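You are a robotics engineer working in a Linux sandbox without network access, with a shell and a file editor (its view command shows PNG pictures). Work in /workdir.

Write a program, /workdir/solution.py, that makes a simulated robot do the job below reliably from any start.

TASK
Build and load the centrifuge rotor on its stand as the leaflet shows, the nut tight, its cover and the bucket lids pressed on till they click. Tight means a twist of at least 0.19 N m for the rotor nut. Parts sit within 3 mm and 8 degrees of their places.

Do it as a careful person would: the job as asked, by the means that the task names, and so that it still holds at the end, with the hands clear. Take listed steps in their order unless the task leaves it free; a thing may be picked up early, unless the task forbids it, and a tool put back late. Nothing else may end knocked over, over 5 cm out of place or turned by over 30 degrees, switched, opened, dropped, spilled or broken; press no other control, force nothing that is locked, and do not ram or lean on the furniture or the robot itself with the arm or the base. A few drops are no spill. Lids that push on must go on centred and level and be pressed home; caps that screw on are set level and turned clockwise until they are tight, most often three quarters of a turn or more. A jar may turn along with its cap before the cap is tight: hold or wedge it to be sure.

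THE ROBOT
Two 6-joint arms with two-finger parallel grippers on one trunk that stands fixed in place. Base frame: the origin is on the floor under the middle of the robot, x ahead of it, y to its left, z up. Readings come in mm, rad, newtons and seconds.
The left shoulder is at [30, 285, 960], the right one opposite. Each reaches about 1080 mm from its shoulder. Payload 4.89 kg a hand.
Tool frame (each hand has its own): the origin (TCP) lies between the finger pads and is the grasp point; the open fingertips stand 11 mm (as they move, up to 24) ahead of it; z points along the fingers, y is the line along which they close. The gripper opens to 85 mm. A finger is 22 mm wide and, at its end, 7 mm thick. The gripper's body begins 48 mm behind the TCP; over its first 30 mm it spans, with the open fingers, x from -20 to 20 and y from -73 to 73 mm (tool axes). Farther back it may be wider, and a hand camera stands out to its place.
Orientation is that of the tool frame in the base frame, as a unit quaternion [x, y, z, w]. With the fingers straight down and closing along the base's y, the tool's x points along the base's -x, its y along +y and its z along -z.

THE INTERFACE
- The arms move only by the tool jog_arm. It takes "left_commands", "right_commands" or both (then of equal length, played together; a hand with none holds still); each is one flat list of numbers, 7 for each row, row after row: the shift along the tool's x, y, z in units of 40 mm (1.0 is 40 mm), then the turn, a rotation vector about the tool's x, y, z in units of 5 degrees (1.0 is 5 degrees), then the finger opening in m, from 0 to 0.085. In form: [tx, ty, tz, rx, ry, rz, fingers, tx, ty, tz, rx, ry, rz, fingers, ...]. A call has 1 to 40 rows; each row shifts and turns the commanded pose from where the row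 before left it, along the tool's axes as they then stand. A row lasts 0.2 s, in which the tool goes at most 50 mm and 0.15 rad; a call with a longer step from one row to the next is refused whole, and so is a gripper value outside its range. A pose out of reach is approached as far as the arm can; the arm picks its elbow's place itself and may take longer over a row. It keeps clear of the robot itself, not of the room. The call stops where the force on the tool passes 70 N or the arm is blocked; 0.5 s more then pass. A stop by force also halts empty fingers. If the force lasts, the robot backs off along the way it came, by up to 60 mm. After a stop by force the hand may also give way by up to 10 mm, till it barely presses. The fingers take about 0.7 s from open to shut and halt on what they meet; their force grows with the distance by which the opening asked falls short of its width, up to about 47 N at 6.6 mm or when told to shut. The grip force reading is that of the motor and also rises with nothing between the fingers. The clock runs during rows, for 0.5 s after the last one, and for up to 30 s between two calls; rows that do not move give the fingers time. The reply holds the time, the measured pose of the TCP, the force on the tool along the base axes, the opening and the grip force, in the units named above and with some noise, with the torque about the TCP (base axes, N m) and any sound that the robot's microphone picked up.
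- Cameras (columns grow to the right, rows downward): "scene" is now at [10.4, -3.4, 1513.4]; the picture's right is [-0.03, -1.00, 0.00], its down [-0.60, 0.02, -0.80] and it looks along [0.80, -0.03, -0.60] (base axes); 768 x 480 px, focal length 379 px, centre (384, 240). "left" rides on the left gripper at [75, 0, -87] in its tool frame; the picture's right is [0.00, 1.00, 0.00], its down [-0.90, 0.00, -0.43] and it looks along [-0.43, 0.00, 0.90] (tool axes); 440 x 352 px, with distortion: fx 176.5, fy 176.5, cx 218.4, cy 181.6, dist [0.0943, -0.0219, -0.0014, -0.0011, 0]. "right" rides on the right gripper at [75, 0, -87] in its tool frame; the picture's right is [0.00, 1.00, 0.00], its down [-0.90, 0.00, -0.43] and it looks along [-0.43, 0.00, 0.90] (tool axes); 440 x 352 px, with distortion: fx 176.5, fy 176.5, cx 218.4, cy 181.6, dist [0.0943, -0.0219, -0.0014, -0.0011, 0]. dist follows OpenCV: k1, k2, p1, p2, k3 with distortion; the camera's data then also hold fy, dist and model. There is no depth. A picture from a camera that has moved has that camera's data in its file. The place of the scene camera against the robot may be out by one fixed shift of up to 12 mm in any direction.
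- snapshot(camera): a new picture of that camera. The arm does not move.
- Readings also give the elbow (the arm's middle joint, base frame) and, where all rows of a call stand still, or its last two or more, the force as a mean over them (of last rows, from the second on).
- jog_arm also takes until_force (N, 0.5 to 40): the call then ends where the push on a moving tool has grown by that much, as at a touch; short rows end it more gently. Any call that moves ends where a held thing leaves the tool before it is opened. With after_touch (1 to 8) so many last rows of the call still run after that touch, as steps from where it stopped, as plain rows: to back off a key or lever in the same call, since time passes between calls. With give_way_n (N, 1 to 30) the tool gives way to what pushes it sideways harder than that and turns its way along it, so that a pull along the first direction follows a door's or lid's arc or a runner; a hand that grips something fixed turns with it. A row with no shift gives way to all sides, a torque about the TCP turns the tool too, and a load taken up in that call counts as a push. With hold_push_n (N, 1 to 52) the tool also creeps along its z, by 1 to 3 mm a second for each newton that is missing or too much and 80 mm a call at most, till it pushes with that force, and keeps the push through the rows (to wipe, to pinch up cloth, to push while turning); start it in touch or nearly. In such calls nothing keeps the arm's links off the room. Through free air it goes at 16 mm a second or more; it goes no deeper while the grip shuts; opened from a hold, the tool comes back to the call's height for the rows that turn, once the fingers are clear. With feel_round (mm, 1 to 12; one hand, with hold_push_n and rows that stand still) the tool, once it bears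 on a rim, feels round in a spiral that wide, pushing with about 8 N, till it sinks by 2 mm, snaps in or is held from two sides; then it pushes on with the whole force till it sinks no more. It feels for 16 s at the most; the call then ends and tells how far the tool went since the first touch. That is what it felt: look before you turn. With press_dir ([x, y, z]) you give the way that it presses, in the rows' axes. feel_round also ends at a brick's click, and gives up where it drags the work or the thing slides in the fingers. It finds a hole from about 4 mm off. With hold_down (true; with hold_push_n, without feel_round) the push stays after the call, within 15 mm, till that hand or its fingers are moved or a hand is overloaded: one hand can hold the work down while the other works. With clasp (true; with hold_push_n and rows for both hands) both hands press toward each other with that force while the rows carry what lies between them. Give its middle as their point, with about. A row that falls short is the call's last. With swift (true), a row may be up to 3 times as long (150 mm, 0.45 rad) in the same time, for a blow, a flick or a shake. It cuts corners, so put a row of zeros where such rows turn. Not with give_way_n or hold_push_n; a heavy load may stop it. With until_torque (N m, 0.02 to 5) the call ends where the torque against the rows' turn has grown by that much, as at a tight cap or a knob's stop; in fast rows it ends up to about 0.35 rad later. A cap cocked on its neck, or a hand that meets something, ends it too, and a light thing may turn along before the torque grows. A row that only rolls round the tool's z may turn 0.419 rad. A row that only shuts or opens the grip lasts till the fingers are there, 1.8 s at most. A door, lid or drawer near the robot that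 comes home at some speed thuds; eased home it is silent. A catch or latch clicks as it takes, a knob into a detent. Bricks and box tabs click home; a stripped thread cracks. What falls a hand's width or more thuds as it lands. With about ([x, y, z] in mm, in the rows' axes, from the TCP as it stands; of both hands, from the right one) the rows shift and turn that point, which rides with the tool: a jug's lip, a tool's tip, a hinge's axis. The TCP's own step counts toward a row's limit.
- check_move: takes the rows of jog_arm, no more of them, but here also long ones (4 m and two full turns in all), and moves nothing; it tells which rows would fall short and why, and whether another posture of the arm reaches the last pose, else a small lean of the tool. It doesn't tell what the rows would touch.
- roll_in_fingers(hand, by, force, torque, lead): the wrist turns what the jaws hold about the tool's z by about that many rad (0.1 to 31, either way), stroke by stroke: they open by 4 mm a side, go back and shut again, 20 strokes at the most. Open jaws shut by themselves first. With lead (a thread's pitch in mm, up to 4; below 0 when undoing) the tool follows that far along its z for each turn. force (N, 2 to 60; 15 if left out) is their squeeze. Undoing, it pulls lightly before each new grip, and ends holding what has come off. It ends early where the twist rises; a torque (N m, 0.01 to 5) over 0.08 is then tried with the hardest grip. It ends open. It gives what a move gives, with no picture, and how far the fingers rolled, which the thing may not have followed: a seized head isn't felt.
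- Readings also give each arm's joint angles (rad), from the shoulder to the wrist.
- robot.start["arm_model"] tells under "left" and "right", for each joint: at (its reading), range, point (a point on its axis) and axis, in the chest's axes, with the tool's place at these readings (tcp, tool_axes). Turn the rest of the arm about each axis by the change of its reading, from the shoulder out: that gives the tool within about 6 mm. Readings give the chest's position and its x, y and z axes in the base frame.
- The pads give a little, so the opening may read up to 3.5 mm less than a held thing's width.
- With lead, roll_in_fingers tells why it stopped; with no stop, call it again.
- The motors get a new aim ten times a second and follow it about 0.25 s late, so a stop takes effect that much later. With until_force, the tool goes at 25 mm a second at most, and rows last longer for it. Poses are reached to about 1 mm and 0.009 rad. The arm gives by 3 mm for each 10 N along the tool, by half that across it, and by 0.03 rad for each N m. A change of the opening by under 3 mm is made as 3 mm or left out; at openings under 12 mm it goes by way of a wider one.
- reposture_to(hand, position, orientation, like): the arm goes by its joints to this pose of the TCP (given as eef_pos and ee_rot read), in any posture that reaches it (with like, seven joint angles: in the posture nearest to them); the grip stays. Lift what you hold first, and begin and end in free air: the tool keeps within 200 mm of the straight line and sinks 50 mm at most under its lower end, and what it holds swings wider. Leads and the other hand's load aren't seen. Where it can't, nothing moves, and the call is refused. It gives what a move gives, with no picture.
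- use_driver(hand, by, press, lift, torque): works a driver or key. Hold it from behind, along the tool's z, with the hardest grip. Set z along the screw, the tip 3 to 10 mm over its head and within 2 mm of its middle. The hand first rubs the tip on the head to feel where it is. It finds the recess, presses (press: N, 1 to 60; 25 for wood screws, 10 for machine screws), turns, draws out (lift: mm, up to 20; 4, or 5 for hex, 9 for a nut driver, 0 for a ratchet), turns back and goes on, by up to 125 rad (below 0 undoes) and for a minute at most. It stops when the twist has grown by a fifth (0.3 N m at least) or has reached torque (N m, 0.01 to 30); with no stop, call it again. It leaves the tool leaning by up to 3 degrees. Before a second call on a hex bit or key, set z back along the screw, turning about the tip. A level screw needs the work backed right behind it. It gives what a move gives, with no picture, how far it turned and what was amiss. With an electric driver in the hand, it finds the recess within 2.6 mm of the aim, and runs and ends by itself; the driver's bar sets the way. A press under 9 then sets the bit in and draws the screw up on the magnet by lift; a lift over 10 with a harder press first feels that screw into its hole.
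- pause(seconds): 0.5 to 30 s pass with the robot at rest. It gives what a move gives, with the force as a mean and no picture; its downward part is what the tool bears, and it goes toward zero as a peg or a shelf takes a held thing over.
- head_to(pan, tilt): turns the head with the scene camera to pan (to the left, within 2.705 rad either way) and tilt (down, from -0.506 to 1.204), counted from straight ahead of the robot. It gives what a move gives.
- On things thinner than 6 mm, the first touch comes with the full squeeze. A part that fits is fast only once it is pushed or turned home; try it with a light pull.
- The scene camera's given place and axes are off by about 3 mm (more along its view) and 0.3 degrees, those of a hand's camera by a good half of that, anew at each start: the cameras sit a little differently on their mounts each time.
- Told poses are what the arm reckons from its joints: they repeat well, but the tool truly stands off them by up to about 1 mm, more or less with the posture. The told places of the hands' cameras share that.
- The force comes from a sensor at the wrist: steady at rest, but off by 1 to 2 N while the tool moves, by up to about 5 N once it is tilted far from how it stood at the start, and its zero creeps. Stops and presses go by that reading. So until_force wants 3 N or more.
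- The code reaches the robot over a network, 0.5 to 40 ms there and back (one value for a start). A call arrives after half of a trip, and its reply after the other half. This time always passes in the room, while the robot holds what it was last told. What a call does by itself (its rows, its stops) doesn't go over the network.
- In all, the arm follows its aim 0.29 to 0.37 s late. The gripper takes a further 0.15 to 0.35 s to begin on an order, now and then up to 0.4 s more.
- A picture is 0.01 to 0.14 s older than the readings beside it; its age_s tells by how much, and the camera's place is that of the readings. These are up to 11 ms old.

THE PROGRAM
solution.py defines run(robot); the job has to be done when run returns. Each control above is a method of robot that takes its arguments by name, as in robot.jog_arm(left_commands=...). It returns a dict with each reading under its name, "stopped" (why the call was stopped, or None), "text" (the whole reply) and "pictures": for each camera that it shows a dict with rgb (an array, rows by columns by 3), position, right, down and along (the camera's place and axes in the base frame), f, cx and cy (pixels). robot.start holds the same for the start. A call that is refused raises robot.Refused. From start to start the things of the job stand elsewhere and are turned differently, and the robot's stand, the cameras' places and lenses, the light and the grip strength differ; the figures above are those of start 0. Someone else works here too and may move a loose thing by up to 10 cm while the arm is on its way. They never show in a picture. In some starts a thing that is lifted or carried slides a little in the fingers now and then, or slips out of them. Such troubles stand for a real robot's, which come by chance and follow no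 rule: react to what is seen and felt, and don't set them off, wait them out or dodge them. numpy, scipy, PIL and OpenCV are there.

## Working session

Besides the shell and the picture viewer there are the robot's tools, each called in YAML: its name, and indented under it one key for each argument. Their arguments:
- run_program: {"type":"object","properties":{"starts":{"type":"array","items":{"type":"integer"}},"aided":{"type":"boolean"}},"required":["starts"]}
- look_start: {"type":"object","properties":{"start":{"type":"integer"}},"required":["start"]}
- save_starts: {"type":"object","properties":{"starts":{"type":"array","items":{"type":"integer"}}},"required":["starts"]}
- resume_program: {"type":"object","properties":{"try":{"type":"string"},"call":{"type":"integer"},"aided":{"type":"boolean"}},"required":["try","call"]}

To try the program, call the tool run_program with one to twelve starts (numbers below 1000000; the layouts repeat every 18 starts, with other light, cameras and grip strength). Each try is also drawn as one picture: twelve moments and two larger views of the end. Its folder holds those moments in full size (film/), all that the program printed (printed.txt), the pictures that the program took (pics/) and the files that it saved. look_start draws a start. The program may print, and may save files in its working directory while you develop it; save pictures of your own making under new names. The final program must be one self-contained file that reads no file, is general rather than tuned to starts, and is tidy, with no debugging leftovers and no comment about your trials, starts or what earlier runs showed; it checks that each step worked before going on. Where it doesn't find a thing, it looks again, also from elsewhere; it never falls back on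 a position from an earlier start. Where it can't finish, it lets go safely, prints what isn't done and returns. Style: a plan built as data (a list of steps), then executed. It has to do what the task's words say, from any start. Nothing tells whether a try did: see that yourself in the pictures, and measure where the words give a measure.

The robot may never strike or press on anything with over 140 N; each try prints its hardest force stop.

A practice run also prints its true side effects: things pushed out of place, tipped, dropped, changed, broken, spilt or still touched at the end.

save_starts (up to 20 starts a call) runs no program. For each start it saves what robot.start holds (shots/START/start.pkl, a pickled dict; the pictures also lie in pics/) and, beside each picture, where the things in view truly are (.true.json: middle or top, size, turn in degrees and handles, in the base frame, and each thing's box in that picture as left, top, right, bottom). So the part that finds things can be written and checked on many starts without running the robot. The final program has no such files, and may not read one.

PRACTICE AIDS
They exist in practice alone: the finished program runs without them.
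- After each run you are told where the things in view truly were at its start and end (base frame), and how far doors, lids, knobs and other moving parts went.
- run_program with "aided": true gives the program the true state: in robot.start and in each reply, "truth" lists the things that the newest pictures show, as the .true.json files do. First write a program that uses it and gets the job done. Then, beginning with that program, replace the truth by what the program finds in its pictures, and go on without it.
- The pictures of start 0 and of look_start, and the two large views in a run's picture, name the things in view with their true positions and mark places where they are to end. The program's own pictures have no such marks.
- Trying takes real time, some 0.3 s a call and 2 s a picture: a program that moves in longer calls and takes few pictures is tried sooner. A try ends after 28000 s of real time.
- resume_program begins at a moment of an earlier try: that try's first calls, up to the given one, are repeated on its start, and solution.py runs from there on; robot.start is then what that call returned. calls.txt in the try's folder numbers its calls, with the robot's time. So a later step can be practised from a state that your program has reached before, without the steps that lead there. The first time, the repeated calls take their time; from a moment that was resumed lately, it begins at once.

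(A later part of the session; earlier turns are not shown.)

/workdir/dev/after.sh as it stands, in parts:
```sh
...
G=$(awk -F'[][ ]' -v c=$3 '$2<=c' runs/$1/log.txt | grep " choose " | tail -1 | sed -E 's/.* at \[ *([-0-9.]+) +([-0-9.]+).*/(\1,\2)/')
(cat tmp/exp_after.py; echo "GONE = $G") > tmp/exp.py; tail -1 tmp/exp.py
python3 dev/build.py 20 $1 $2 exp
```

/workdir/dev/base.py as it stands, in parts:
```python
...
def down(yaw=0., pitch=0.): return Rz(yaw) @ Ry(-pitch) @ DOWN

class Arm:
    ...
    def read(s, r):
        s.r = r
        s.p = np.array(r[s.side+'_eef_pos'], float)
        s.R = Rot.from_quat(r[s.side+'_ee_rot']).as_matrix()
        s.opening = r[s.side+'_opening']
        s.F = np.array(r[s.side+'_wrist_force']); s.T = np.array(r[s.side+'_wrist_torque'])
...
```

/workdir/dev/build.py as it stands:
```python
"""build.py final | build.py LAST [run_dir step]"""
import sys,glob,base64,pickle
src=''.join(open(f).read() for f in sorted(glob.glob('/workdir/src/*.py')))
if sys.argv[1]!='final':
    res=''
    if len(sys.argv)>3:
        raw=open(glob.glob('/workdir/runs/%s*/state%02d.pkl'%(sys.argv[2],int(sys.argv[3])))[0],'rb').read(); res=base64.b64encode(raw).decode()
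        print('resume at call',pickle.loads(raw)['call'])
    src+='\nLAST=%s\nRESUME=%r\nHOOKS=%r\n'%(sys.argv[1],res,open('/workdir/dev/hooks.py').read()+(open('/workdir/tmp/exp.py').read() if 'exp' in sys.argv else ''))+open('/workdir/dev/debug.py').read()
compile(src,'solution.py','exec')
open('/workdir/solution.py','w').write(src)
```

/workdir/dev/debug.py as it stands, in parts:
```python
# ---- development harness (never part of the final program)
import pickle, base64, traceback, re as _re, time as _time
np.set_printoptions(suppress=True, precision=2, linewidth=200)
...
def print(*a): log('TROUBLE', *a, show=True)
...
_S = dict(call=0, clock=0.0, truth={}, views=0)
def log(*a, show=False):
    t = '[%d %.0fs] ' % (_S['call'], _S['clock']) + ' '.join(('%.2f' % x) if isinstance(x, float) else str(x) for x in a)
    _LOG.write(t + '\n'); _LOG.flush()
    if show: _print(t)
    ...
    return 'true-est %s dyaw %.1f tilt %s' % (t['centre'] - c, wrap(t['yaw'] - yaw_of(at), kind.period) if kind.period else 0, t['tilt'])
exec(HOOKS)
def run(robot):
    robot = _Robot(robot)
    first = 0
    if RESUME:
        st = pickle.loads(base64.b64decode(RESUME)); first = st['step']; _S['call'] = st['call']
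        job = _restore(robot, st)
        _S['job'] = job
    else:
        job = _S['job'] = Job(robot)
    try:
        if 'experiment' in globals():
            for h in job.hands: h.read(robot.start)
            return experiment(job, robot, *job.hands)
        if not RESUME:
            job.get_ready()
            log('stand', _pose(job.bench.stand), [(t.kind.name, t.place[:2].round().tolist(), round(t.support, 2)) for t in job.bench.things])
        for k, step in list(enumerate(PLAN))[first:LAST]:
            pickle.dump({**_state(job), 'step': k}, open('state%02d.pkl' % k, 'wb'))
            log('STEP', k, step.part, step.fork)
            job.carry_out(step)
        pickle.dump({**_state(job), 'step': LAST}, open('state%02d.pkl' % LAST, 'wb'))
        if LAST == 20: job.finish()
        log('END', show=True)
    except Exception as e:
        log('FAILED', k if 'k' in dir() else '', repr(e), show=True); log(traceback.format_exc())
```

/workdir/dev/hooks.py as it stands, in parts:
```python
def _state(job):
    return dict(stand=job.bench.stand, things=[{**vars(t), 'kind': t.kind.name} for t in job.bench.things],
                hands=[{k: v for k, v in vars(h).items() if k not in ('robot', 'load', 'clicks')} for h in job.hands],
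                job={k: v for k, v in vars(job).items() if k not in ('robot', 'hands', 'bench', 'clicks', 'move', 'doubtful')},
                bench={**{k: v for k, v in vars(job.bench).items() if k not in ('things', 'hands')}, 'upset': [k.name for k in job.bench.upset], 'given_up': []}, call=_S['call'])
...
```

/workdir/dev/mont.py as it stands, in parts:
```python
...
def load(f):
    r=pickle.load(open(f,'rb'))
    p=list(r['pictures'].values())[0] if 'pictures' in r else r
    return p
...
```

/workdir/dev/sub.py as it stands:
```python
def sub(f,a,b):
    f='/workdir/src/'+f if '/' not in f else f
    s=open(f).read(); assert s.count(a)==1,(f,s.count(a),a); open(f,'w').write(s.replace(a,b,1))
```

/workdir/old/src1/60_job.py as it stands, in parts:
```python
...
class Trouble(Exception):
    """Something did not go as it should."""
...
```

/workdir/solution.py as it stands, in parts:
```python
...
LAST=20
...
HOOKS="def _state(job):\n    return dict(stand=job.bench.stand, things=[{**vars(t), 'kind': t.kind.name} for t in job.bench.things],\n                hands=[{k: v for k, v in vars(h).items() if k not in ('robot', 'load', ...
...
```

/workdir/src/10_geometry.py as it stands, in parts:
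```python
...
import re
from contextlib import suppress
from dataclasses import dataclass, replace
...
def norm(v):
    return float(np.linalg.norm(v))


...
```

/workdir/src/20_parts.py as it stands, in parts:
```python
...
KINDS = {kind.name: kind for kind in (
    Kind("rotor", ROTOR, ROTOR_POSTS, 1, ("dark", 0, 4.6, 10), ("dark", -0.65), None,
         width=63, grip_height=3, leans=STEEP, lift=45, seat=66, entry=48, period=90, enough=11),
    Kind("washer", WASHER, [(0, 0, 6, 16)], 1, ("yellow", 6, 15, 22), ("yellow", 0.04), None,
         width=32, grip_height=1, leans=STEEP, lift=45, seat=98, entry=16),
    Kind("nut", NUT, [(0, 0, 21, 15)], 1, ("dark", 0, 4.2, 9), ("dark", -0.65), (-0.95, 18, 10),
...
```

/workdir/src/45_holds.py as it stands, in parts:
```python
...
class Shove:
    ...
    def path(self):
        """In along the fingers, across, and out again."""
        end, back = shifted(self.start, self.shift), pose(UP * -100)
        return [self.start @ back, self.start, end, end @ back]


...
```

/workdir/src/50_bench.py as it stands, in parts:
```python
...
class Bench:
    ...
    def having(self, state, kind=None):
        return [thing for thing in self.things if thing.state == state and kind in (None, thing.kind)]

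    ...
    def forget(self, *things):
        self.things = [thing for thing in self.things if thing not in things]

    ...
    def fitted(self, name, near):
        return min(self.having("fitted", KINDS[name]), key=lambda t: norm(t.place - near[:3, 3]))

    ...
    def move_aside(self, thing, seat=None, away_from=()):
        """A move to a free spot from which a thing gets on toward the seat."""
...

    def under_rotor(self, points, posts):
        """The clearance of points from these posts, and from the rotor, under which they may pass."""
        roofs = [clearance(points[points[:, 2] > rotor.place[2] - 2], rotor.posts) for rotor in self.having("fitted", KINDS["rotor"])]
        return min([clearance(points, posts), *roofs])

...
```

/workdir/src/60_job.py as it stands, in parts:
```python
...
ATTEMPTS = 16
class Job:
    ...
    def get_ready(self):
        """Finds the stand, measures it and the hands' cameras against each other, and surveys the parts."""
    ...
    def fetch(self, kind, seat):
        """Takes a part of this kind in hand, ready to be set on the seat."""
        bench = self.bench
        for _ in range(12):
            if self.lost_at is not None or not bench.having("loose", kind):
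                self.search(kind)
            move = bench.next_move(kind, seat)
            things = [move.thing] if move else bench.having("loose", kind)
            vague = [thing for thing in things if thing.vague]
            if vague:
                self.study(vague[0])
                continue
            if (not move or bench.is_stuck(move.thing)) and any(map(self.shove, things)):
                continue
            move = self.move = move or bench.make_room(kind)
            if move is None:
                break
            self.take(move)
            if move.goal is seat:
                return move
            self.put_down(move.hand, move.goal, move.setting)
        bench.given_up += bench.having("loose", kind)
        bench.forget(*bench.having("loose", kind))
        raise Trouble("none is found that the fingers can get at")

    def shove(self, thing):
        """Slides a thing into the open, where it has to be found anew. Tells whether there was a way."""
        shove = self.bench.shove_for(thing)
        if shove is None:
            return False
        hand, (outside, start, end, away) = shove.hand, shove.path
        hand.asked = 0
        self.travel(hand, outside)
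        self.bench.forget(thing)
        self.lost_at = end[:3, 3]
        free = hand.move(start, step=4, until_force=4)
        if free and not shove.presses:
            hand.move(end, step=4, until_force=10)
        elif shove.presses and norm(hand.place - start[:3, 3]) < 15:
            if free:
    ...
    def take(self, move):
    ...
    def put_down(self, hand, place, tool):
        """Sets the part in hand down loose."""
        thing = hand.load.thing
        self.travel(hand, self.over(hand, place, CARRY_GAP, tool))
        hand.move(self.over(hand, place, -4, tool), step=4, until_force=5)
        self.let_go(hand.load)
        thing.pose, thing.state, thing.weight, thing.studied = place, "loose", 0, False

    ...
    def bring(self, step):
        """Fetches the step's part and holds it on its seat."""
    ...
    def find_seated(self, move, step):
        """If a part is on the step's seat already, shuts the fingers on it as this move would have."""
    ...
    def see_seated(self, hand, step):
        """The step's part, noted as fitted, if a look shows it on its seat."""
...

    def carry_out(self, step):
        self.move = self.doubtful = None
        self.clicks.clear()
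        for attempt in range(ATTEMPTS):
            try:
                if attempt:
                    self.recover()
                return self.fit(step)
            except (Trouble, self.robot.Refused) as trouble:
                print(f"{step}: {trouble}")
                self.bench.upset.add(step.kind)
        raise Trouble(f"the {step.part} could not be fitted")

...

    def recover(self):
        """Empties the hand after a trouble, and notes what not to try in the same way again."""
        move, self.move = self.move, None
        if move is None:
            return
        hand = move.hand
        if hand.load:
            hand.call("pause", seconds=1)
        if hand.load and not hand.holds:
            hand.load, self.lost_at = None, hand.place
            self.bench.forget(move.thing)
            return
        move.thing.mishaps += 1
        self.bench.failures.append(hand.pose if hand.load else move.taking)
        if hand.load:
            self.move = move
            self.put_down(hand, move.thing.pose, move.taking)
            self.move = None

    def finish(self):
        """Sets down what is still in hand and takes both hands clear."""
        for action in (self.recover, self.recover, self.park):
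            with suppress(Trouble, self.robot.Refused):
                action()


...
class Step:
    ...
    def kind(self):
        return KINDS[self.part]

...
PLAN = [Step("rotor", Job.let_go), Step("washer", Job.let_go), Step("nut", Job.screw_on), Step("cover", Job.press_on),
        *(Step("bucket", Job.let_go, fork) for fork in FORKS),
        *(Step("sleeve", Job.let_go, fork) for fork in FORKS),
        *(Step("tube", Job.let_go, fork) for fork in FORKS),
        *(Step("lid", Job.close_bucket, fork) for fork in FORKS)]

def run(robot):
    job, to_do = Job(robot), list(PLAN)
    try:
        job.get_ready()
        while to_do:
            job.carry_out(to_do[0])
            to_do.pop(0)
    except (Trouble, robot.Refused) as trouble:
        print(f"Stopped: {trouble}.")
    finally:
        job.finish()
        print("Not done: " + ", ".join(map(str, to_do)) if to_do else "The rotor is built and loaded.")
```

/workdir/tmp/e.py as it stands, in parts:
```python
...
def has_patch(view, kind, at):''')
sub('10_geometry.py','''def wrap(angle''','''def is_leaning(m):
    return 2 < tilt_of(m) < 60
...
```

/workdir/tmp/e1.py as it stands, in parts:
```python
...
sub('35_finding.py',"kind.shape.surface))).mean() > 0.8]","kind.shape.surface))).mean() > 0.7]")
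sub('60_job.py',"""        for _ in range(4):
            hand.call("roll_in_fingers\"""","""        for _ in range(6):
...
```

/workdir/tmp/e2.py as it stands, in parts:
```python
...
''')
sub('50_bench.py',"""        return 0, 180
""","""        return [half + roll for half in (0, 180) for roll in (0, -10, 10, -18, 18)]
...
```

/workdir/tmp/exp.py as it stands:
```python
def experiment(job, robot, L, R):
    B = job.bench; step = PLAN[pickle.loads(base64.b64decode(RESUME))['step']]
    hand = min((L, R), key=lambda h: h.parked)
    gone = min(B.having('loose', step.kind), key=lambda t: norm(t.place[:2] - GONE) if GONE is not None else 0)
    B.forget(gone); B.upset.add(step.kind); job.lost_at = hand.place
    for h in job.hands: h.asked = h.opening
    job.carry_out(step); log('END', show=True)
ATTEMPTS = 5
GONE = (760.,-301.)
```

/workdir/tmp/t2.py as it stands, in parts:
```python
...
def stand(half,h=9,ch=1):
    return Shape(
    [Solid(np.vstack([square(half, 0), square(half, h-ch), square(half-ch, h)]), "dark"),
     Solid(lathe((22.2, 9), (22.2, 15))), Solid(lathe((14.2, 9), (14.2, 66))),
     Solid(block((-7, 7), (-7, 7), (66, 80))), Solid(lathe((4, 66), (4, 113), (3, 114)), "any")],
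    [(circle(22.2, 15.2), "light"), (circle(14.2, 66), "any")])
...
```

```bash
cd /workdir && cp -r src old/src7 && python3 - <<'E'
import sys; sys.path.insert(0,'dev')
from sub import sub
sub('10_geometry.py','from contextlib','from collections import Counter\nfrom contextlib')
sub('60_job.py','''            self.put_down(move.hand, move.goal, move.setting)
        bench.given_up += bench.having("loose", kind)
        bench.forget(*bench.having("loose", kind))
        raise Trouble("none is found that the fingers can get at")
''','''            self.put_down(move.hand, move.goal, move.setting)
        for thing in filter(bench.is_under_loose_rotor, bench.having("loose", kind)):
            self.uncover(thing)
            raise Trouble("the rotor had to come off again for it")
        bench.given_up += bench.having("loose", kind)
        bench.forget(*bench.having("loose", kind))
        raise Trouble("none is found that the fingers can get at")

    def uncover(self, stray):
        """Sets aside what is on the spindle, and then the thing that has fallen under it."""
        for thing in [*reversed(self.bench.having("fitted")), stray]:
            thing.state = "loose"
            move = self.move = self.bench.move_aside(thing)
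            if move:
                self.take(move)
                self.put_down(move.hand, move.goal, move.setting)
            elif thing is not stray or not self.shove(stray):
                raise Trouble(f"the {thing.kind.name} cannot be set aside")
''')
sub('50_bench.py','''    def under_rotor(self, points, posts):''','''    def is_under_loose_rotor(self, thing):
        """Whether a thing lies by the spindle, with the rotor on it and not yet screwed down."""
        on_spindle = self.having("fitted", KINDS["rotor"]) and not self.having("fitted", KINDS["nut"])
        return bool(on_spindle) and norm((thing.middle - self.stand[:3, 3])[:2]) < 110

    def under_rotor(self, points, posts):''')
s=open('src/60_job.py').read()
a=s.index('    def carry_out('); b=s.index('    def recover(')
s=s[:a]+'''    def left_of(self, plan):
        """The steps whose parts are not fitted."""
        return plan[len(self.bench.having("fitted")):] if self.bench else plan

    def carry_out(self, plan):
        troubles = Counter()
        while self.left_of(plan):
            step = self.left_of(plan)[0]
            try:
                self.recover()
                self.fit(step)
            except (Trouble, self.robot.Refused) as trouble:
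                print(f"{step}: {trouble}")
                self.bench.upset.add(step.kind)
                troubles[step] += 1
            if troubles[step] >= ATTEMPTS:
                raise Trouble(f"the {step.part} could not be fitted")

    def fit(self, step):
        move = (self.doubtful and self.find_seated(self.doubtful, step)) or self.bring(step)
        try:
            step.means(self, move)
        finally:
            self.bench.forget(move.thing)
        if not self.see_seated(move.hand, step):
            self.lost_at = move.goal[:3, 3]
            raise Trouble("it is not seen on its seat")
        self.move = self.doubtful = None
        self.clicks.clear()

'''+s[b:]
a=s.index('def run(robot)')
s=s[:a]+'''def run(robot):
    job = Job(robot)
    try:
        job.get_ready()
        job.carry_out(PLAN)
    except (Trouble, robot.Refused) as trouble:
        print(f"Stopped: {trouble}.")
    finally:
        job.finish()
        left = job.left_of(PLAN)
        print("Not done: " + ", ".join(map(str, left)) if left else "The rotor is built and loaded.")
'''
open('src/60_job.py','w').write(s)
s=open('dev/debug.py').read()
a=s.index("        for k, step in list(enumerate(PLAN))"); b=s.index("        pickle.dump({**_state(job), 'step': LAST}")
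s=s[:a]+"        job.carry_out(PLAN[:LAST])\n"+s[b:]
s=s.replace("log('FAILED', k if 'k' in dir() else '', repr(e)","log('FAILED', _S.get('step'), repr(e)")
s=s.replace("exec(HOOKS)\n","""_recover = Job.recover
def _rec(job):
    k = len(job.bench.having('fitted'))
    if k != _S.get('step') and k < 20:
        _S['step'] = k; log('STEP', k, PLAN[k].part, PLAN[k].fork)
        if job.move is None and not os.path.exists('state%02d.pkl' % k): pickle.dump({**_state(job), 'step': k}, open('state%02d.pkl' % k, 'wb'))
    _recover(job)
Job.recover = _rec
exec(HOOKS)
""").replace("import pickle,","import os, pickle,")
open('dev/debug.py','w').write(s)
s=open('tmp/exp_after.py').read().replace("job.carry_out(step)","job.carry_out(PLAN[:PLAN.index(step) + 1])"); open('tmp/exp_after.py','w').write(s)
E
cat tmp/exp_drops.py; grep -n "STEP\|DROP" runs/030_start19/log.txt | head -6; dev/after.sh 030_start19 2 77
```

```text
import random
_D = dict(R=None, lost=None, known=[], told=set())
def print(*a): log('TROUBLE', *a)
_jog = Hand.jog
def _dropjog(self, poses, still=2, **o):
    poses = list(poses); job = _S['job']
    if self.load and _D['R'] and not o and self.load.goal[2, 3] > job.bench.stand[2, 3] + 20 and tilt_of(self.load.goal) < 5:
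        seat = self.load.goal[:2, 3]
        near = [k for k, p in enumerate(poses) if norm((p @ self.load.grip)[:2, 3] - seat) < _D['R'] and k > 2]
        if near and len(poses) > 8 and near[0] + 3 <= 40:
            k = near[0]; poses = (poses + [poses[-1]] * 4)[:k + 3]
            rows, last = [], self.pose
            for i, t in enumerate(poses):
                rows += [*(inverse(last) @ t)[:3, 3] / 40, *turn_between(last, t) / 5, (self.load.hold.width + 8) / 1000 if i >= k - 1 else 0.0]; last = t
            self.call('jog_arm', **{self.side + '_commands': [float(v) for v in rows]})
            self.call('pause', seconds=1)
            load, self.load = self.load, None; self.set_fingers(0); self.load = load
            kind = load.thing.kind
            log('DROPPED', kind.name, 'R', _D['R'], self.place - job.bench.stand[:3, 3]); _D['R'] = None
            _D.update(lost=kind, known=[t.middle for t in job.bench.things if t.kind is kind and t.state in ('loose', 'fitted')], told=set())
            raise Trouble('it has slipped out of the fingers')
    return _jog(self, poses, still, **o)
Hand.jog = _dropjog
def _stray(self, v):
    if _D['lost'] and not self.load:
        for t in self.robot.last.get('truth') or []:
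            c = tuple(t['centre'])
            if t['name'] == _NAMES[_D['lost'].name] and c not in _D['told'] and all(norm(np.array(c) - m) > 12 for m in _D['known']):
                _D['told'].add(c); log('LANDED', _D['lost'].name, (np.array(c) - [820, 50, 900]).tolist(), t['tilt'], t['yaw'])
_wrap(Hand, 'look', _stray)
def experiment(job, robot, L, R):
    rng = random.Random(round(sum(robot.start['left_eef_pos']) * 10) + SEED)
    first = rng.choice(FIRSTS)
    if not RESUME: job.get_ready()
    for k, step in list(enumerate(PLAN))[START:]:
        pickle.dump({**_state(job), 'step': k}, open('state%02d.pkl' % k, 'wb'))
        log('STEP', k, step.part, step.fork)
        _D['R'] = rng.choice(RADII) if k >= first else None
        _D['lost'] = None
        t0 = _S['clock']
        try: job.carry_out(step)
        except Trouble as e:
            log('GAVEUP', k, e, show=True); job.finish(); return
        if _D['lost']: log('RECOVERED', k, step.part, round(_S['clock'] - t0))
    job.finish()
    log('END', show=True)
ATTEMPTS = 8
SEED = 1
START = 0
FIRSTS = [1, 1, 2, 4, 8, 12, 15]
RADII = [45, 60, 75, 90, 110, 130]
31:[25 68s] STEP 0 rotor None
65:[50 117s] STEP 1 washer None
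90:[66 145s] STEP 2 nut None
105:[77 164s] DROPPED nut R 45 [ -1.18   0.15 155.09]
GONE = (696.,70.)
resume at call 66
```

resume_program:
  try: "030_start19"
  call: 77
  aided: true

```text
start 19: the program ran to its end; ended at 563 s after 95 calls; force stops 0; side effects: none; picture: runs/038_start19/film.png
truly, at the start (base frame, mm): centrifuge rotor middle [665.0, 289.0, 916.0], turned -86.0 degrees; clamp washer middle [606.0, 89.0, 903.0], turned -59.0 degrees; rotor bucket middle [880.0, -78.0, 939.0], turned -86.0 degrees; tube sleeve middle [822.0, -144.0, 923.0], turned -68.0 degrees; crude oil tube middle [847.0, 357.0, 956.0], turned -73.0 degrees; rotor bucket middle [877.0, -214.0, 939.0], turned -91.0 degrees; tube sleeve middle [791.0, -206.0, 923.0], turned -90.0 degrees; crude oil tube middle [863.0, 303.0, 956.0], turned -73.0 degrees; rotor bucket middle [973.0, -292.0, 939.0], turned -92.0 degrees; tube sleeve middle [825.0, -284.0, 923.0], turned -83.0 degrees; crude oil tube middle [879.0, 250.0, 956.0], turned -73.0 degrees; rotor bucket middle [929.0, -365.0, 939.0], turned -101.0 degrees; tube sleeve middle [827.0, -428.0, 923.0], turned -93.0 degrees; crude oil tube middle [896.0, 196.0, 956.0], turned -73.0 degrees; rotor nut middle [696.0, 68.0, 910.0], turned -68.0 degrees; nut cover middle [583.0, 10.0, 906.0], turned -92.0 degrees
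truly, at the end (base frame, mm): centrifuge rotor middle [820.0, 50.0, 982.0], turned -90.0 degrees; clamp washer middle [820.0, 50.0, 1001.0], turned -8.0 degrees; rotor bucket middle [880.0, -78.0, 939.0], turned -86.0 degrees; tube sleeve middle [822.0, -144.0, 923.0], turned -68.0 degrees; crude oil tube middle [847.0, 357.0, 956.0], turned -73.0 degrees; rotor bucket middle [877.0, -214.0, 939.0], turned -91.0 degrees; tube sleeve middle [791.0, -206.0, 923.0], turned -90.0 degrees; crude oil tube middle [863.0, 303.0, 956.0], turned -73.0 degrees; rotor bucket middle [973.0, -292.0, 939.0], turned -92.0 degrees; tube sleeve middle [825.0, -284.0, 923.0], turned -83.0 degrees; crude oil tube middle [879.0, 250.0, 956.0], turned -73.0 degrees; rotor bucket middle [929.0, -365.0, 939.0], turned -101.0 degrees; tube sleeve middle [827.0, -428.0, 923.0], turned -93.0 degrees; crude oil tube middle [896.0, 196.0, 956.0], turned -73.0 degrees; rotor nut middle [820.0, 50.0, 1015.0], turned -69.0 degrees; nut cover middle [583.0, 10.0, 906.0], turned -92.0 degrees
[105 279s] TROUBLE nut: the rotor had to come off again for it
[107 282s] TROUBLE rotor: the rotor is not where it was
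[142 363s] TROUBLE nut: the nut is not where it was
[161 563s] END
```

```bash
cd /workdir && d=$(ls -d runs/0*|tail -1); echo $d; cut -c1-200 $d/log.txt | grep -v "look \|jog_arm . [0-9]* {} \| seen \| sight " | head -60
```

```text
runs/038_start19
[66 0s] STEP 2 nut None
[68 167s]  SURVEY [('l', [771.0, 57.0], 0, 0.73, 3.6)] missing False
[68 167s]  choose None
[68 167s]  choose SHOVE nut [-50.   6.  20.] 0 None
[68 167s]  choose ROOM None
[72 207s]     jog_arm l 8 {'until_force': 8} [ 820.1   50.3 1024.2] F [-1.  -0.7 -0.1] T [ 0.14 -0.12  0.06] o 48.40 | 
[76 211s]  grip [1.02 0.06 0.41] tilt 0.4 sup 0.92 39 true-est [-0.52  0.32  0.32] dyaw 0.0 tilt 0
[78 217s]     jog_arm l 7 {'until_force': 5} [750.3 -88.8 926. ] F [-0.5 -0.3  0.7] T [ 0.12 -0.08  0.04] o 29.60 | stopped in row 7 (left hand): the force on the tool changed by as much as was asked
[84 233s]     jog_arm l 13 {'until_force': 8} [820.7  50.2 986. ] F [ 0.  -0.2 -0.5] T [ 0.03 -0.01  0.03] o 79.20 | 
[89 239s]  grip [-0.64  0.06  1.6 ] tilt 0.2 sup 0.59 487 true-est [-0.62 -0.12  1.16] dyaw 0.5 tilt 0
[91 246s]     jog_arm l 7 {'until_force': 5} [679.8 225.3 921.2] F [-0.6  0.  -3.9] T [ 0.03 -0.13 -0.03] o 62.40 | stopped in row 7 (left hand): the force on the tool changed by as much as was asked
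[97 266s]     jog_arm l 11 {'until_force': 8} [770.2  57.4 934.3] F [-0.5  0.3 -0.3] T [ 0.   -0.07  0.01] o 46.00 | 
[101 270s]  grip [-0.25  0.11  0.08] tilt 0.6 sup 0.83 134 true-est [-0.72 -0.26  1.14] dyaw 0.0 tilt 0
[103 275s]     jog_arm l 7 {'until_force': 5} [679.9  50.6 924.4] F [-0.4 -0.2  0.3] T [ 0.06 -0.04 -0.01] o 27.60 | stopped in row 7 (left hand): the force on the tool changed by as much as was asked
[105 279s] TROUBLE nut: the rotor had to come off again for it
[105 279s] STEP 0 rotor None
[105 279s]  choose left rotor at [680. 226. 916.] tilt 0: h-0 l0 -> [820.  51. 966.] tilt 0 h0 l0 merit 34.7
[107 282s] TROUBLE rotor: the rotor is not where it was
[107 282s]  choose left rotor at [681. 313. 915.] tilt 0: h6 l0 -> [820.  51. 966.] tilt 0 h0 l0 merit 33.0
[111 298s]     jog_arm l 13 {'until_force': 8} [681.  313.3 919.8] F [-0.5  0.  -0.9] T [ 0.03 -0.05  0.  ] o 79.20 | 
[116 304s]  grip [0.23 0.11 0.08] tilt 0.4 sup 0.65 492 true-est [ 0.06 -0.6   1.24] dyaw -0.4 tilt 0
[118 310s]  grip [-0.38  0.03  0.63] tilt 0.2 sup 0.58 489 true-est [-1.74 -0.28  1.6 ] dyaw 0.1 tilt 0
[120 318s]     jog_arm l 27 {'until_force': 6} [820.7  50.3 985.8] F [-1.   0.4 -3.5] T [-0.03 -0.12 -0.01] o 62.40 | stopped in row 27 (left hand): the force on the tool changed by as much as was ask
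[121 318s]  lowered True -0.84
[124 323s]  RESULT rotor None [([820.0, 50.0], [966.0, 998.0], -90.0, 0)]
[124 323s] STEP 1 washer None
[124 323s]  choose left washer at [751. -89. 903.] tilt 0: h-80 l0 -> [820.  51. 998.] tilt 0 h-30 l0 merit 22.5
[128 337s]     jog_arm l 8 {'until_force': 8} [750.4 -89.6 923.3] F [-0.7 -0.4 -0.8] T [ 0.09 -0.09 -0.01] o 48.00 | 
[132 341s]  grip [ 0.55 -0.03  0.11] tilt 0.8 sup 1.00 36 true-est [0.02 0.26 0.8 ] dyaw 0.0 tilt 0
[134 345s]  grip [-0.14  0.03  0.24] tilt 1.2 sup 0.97 36 true-est [-0.62 -0.01  1.04] dyaw 0.0 tilt 0
[136 350s]     jog_arm l 13 {'until_force': 6} [ 820.    50.5 1021.5] F [-1.1 -0.7 -0.4] T [ 0.12 -0.1   0.  ] o 29.60 | stopped in row 13 (left hand): the force on the tool changed by as much as was 
[137 351s]  lowered True 0.54
[140 354s]  RESULT washer None [([820.0, 50.0], [998.0, 1004.0], -8.0, 0)]
[140 354s] STEP 2 nut None
[140 354s]  choose right nut at [750. -78. 910.] tilt 180: h20 l30 -> [ 653. -237.  915.] tilt 90 h-45 l60 merit 17.4
[142 363s] TROUBLE nut: the nut is not where it was
[142 363s]  choose left nut at [680.  51. 910.] tilt 0: h-10 l0 -> [ 820.   51. 1004.] tilt 0 h-30 l0 merit 30.0
[146 377s]     jog_arm l 11 {'until_force': 8} [680.4  51.2 925.4] F [-0.6 -0.3 -0.2] T [ 0.05 -0.06  0.01] o 46.40 | 
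[150 382s]  grip [0.43 0.2  0.27] tilt 0.8 sup 0.61 151 true-est [ 0.04 -0.33  0.53] dyaw 0.0 tilt 0
[152 385s]  grip [0.08 0.18 0.72] tilt 1.1 sup 0.76 152 true-est [-1.31  0.35  0.98] dyaw 0.0 tilt 1
[154 389s]     jog_arm l 9 {'until_force': 4} [ 819.8   50.7 1037.3] F [-0.1  0.1 -0.4] T [ 0.06 -0.05  0.01] o 29.60 | stopped in row 6 (left hand): the force on the tool changed by as much as was as
[155 390s]  lowered True 7.72
[156 458s]     roll_in_fingers l 0 {'hand': 'left', 'by': 31, 'force': 20, 'torque': 0.3, 'lead': 1.25} [ 821.2   50.5 1033.9] F [-0.5 -0.6 -0.9] T [ 0.12 -0.06 -0.01] o 45.20 | fingers rolled: 18.151
[157 523s]     roll_in_fingers l 0 {'hand': 'left', 'by': 31, 'force': 20, 'torque': 0.3, 'lead': 1.25} [ 819.9   50.4 1031.5] F [-0.5 -0.4 -1. ] T [ 0.07 -0.05 -0.01] o 42.00 | fingers rolled: 15.708
[158 560s]     roll_in_fingers l 0 {'hand': 'left', 'by': 31, 'force': 20, 'torque': 0.3, 'lead': 1.25} [ 820.2   50.5 1030.3] F [-0.4  0.2 -0.3] T [ 0.   -0.04 -0.01] o 42.00 | fingers rolled: 4.189 
[161 563s]  RESULT nut None [([820.0, 50.0], [1004.0, 1025.0], -69.0, 0)]
[161 563s] END
```

```bash
cd /workdir && python3 - <<'E'
import pickle,glob
for f in sorted(glob.glob('runs/038_start19/v*.pkl')):
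    r=pickle.load(open(f,'rb')); c=int(f[-8:-4])
    if 88<c<112: print(c,r['tool'][:3,3].round(),[(t['centre'],t['yaw']) for t in r['truth'] or [] if t['name']=='centrifuge rotor'])
E
sed -n '/^\[103 /,/^\[108 /p' runs/038_start19/log.txt | cut -c1-150
```

```text
89 [ 821.   50. 1010.] [([821.0, 50.0, 1004.0], -90.0)]
95 [770.  57. 974.] [([680.0, 225.0, 916.0], -90.0)]
101 [770.  57. 957.] [([680.0, 225.0, 916.0], -90.0)]
107 [680. 226. 971.] [([681.0, 313.0, 916.0], -85.0)]
109 [681. 313. 972.] [([681.0, 313.0, 916.0], -85.0)]
[103 275s]     jog_arm l 7 {'until_force': 5} [679.9  50.6 924.4] F [-0.4 -0.2  0.3] T [ 0.06 -0.04 -0.01] o 27.60 | stopped in row 7 (left hand): the
[104 276s]     jog_arm l 1 {} [679.9  50.6 924.3] F [-0.5 -0.1 -0.2] T [ 0.03 -0.05  0.  ] o 46.00 | 
[105 279s]     jog_arm l 8 {} [679.9  50.6 964.6] F [-0.6 -0.1 -1.6] T [ 0.04 -0.08  0.  ] o 46.00 | 
[105 279s] TROUBLE nut: the rotor had to come off again for it
[105 279s] STEP 0 rotor None
[105 279s]  choose left rotor at [680. 226. 916.] tilt 0: h-0 l0 -> [820.  51. 966.] tilt 0 h0 l0 merit 34.7
[106 282s]     jog_arm l 12 {} [680.5 226.  971.2] F [-0.6  0.  -1.2] T [ 0.03 -0.08 -0.01] o 79.20 | 
[107 282s]   look left
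[107 282s]  seen [('rotor', [680.6, 313.2], 0, 0.68, 6.8, '[ 0.38 -0.22  0.99] dyaw -0.5 tilt 0')]
[107 282s] TROUBLE rotor: the rotor is not where it was
[107 282s]  choose left rotor at [681. 313. 915.] tilt 0: h6 l0 -> [820.  51. 966.] tilt 0 h0 l0 merit 33.0
[108 289s]     jog_arm l 9 {} [680.6 312.8 971.8] F [-0.5 -0.5 -1.4] T [ 0.09 -0.05  0.  ] o 79.20 | 
```

```bash
cd /workdir && cp -r src old/src8 && python3 dev/build.py final && (python3 -m pyflakes solution.py || true) 2>&1 | head; awk 'length>120{c++} length>130{d++} END{print c, d, NR}' solution.py; python3 - <<'E'
import ast,re,collections
s=open('/workdir/solution.py').read(); t=ast.parse(s)
names=[n.name for n in ast.walk(t) if isinstance(n,(ast.FunctionDef,ast.ClassDef))]+[x.id for n in t.body if isinstance(n,ast.Assign) for tg in n.targets for x in ast.walk(tg) if isinstance(x,ast.Name)]
print([n for n in set(names) if len(re.findall(r'\b%s\b'%n,s))<2])
E
```

```text
python3.13: No module named pyflakes
20 2 1937
['__str__']
```

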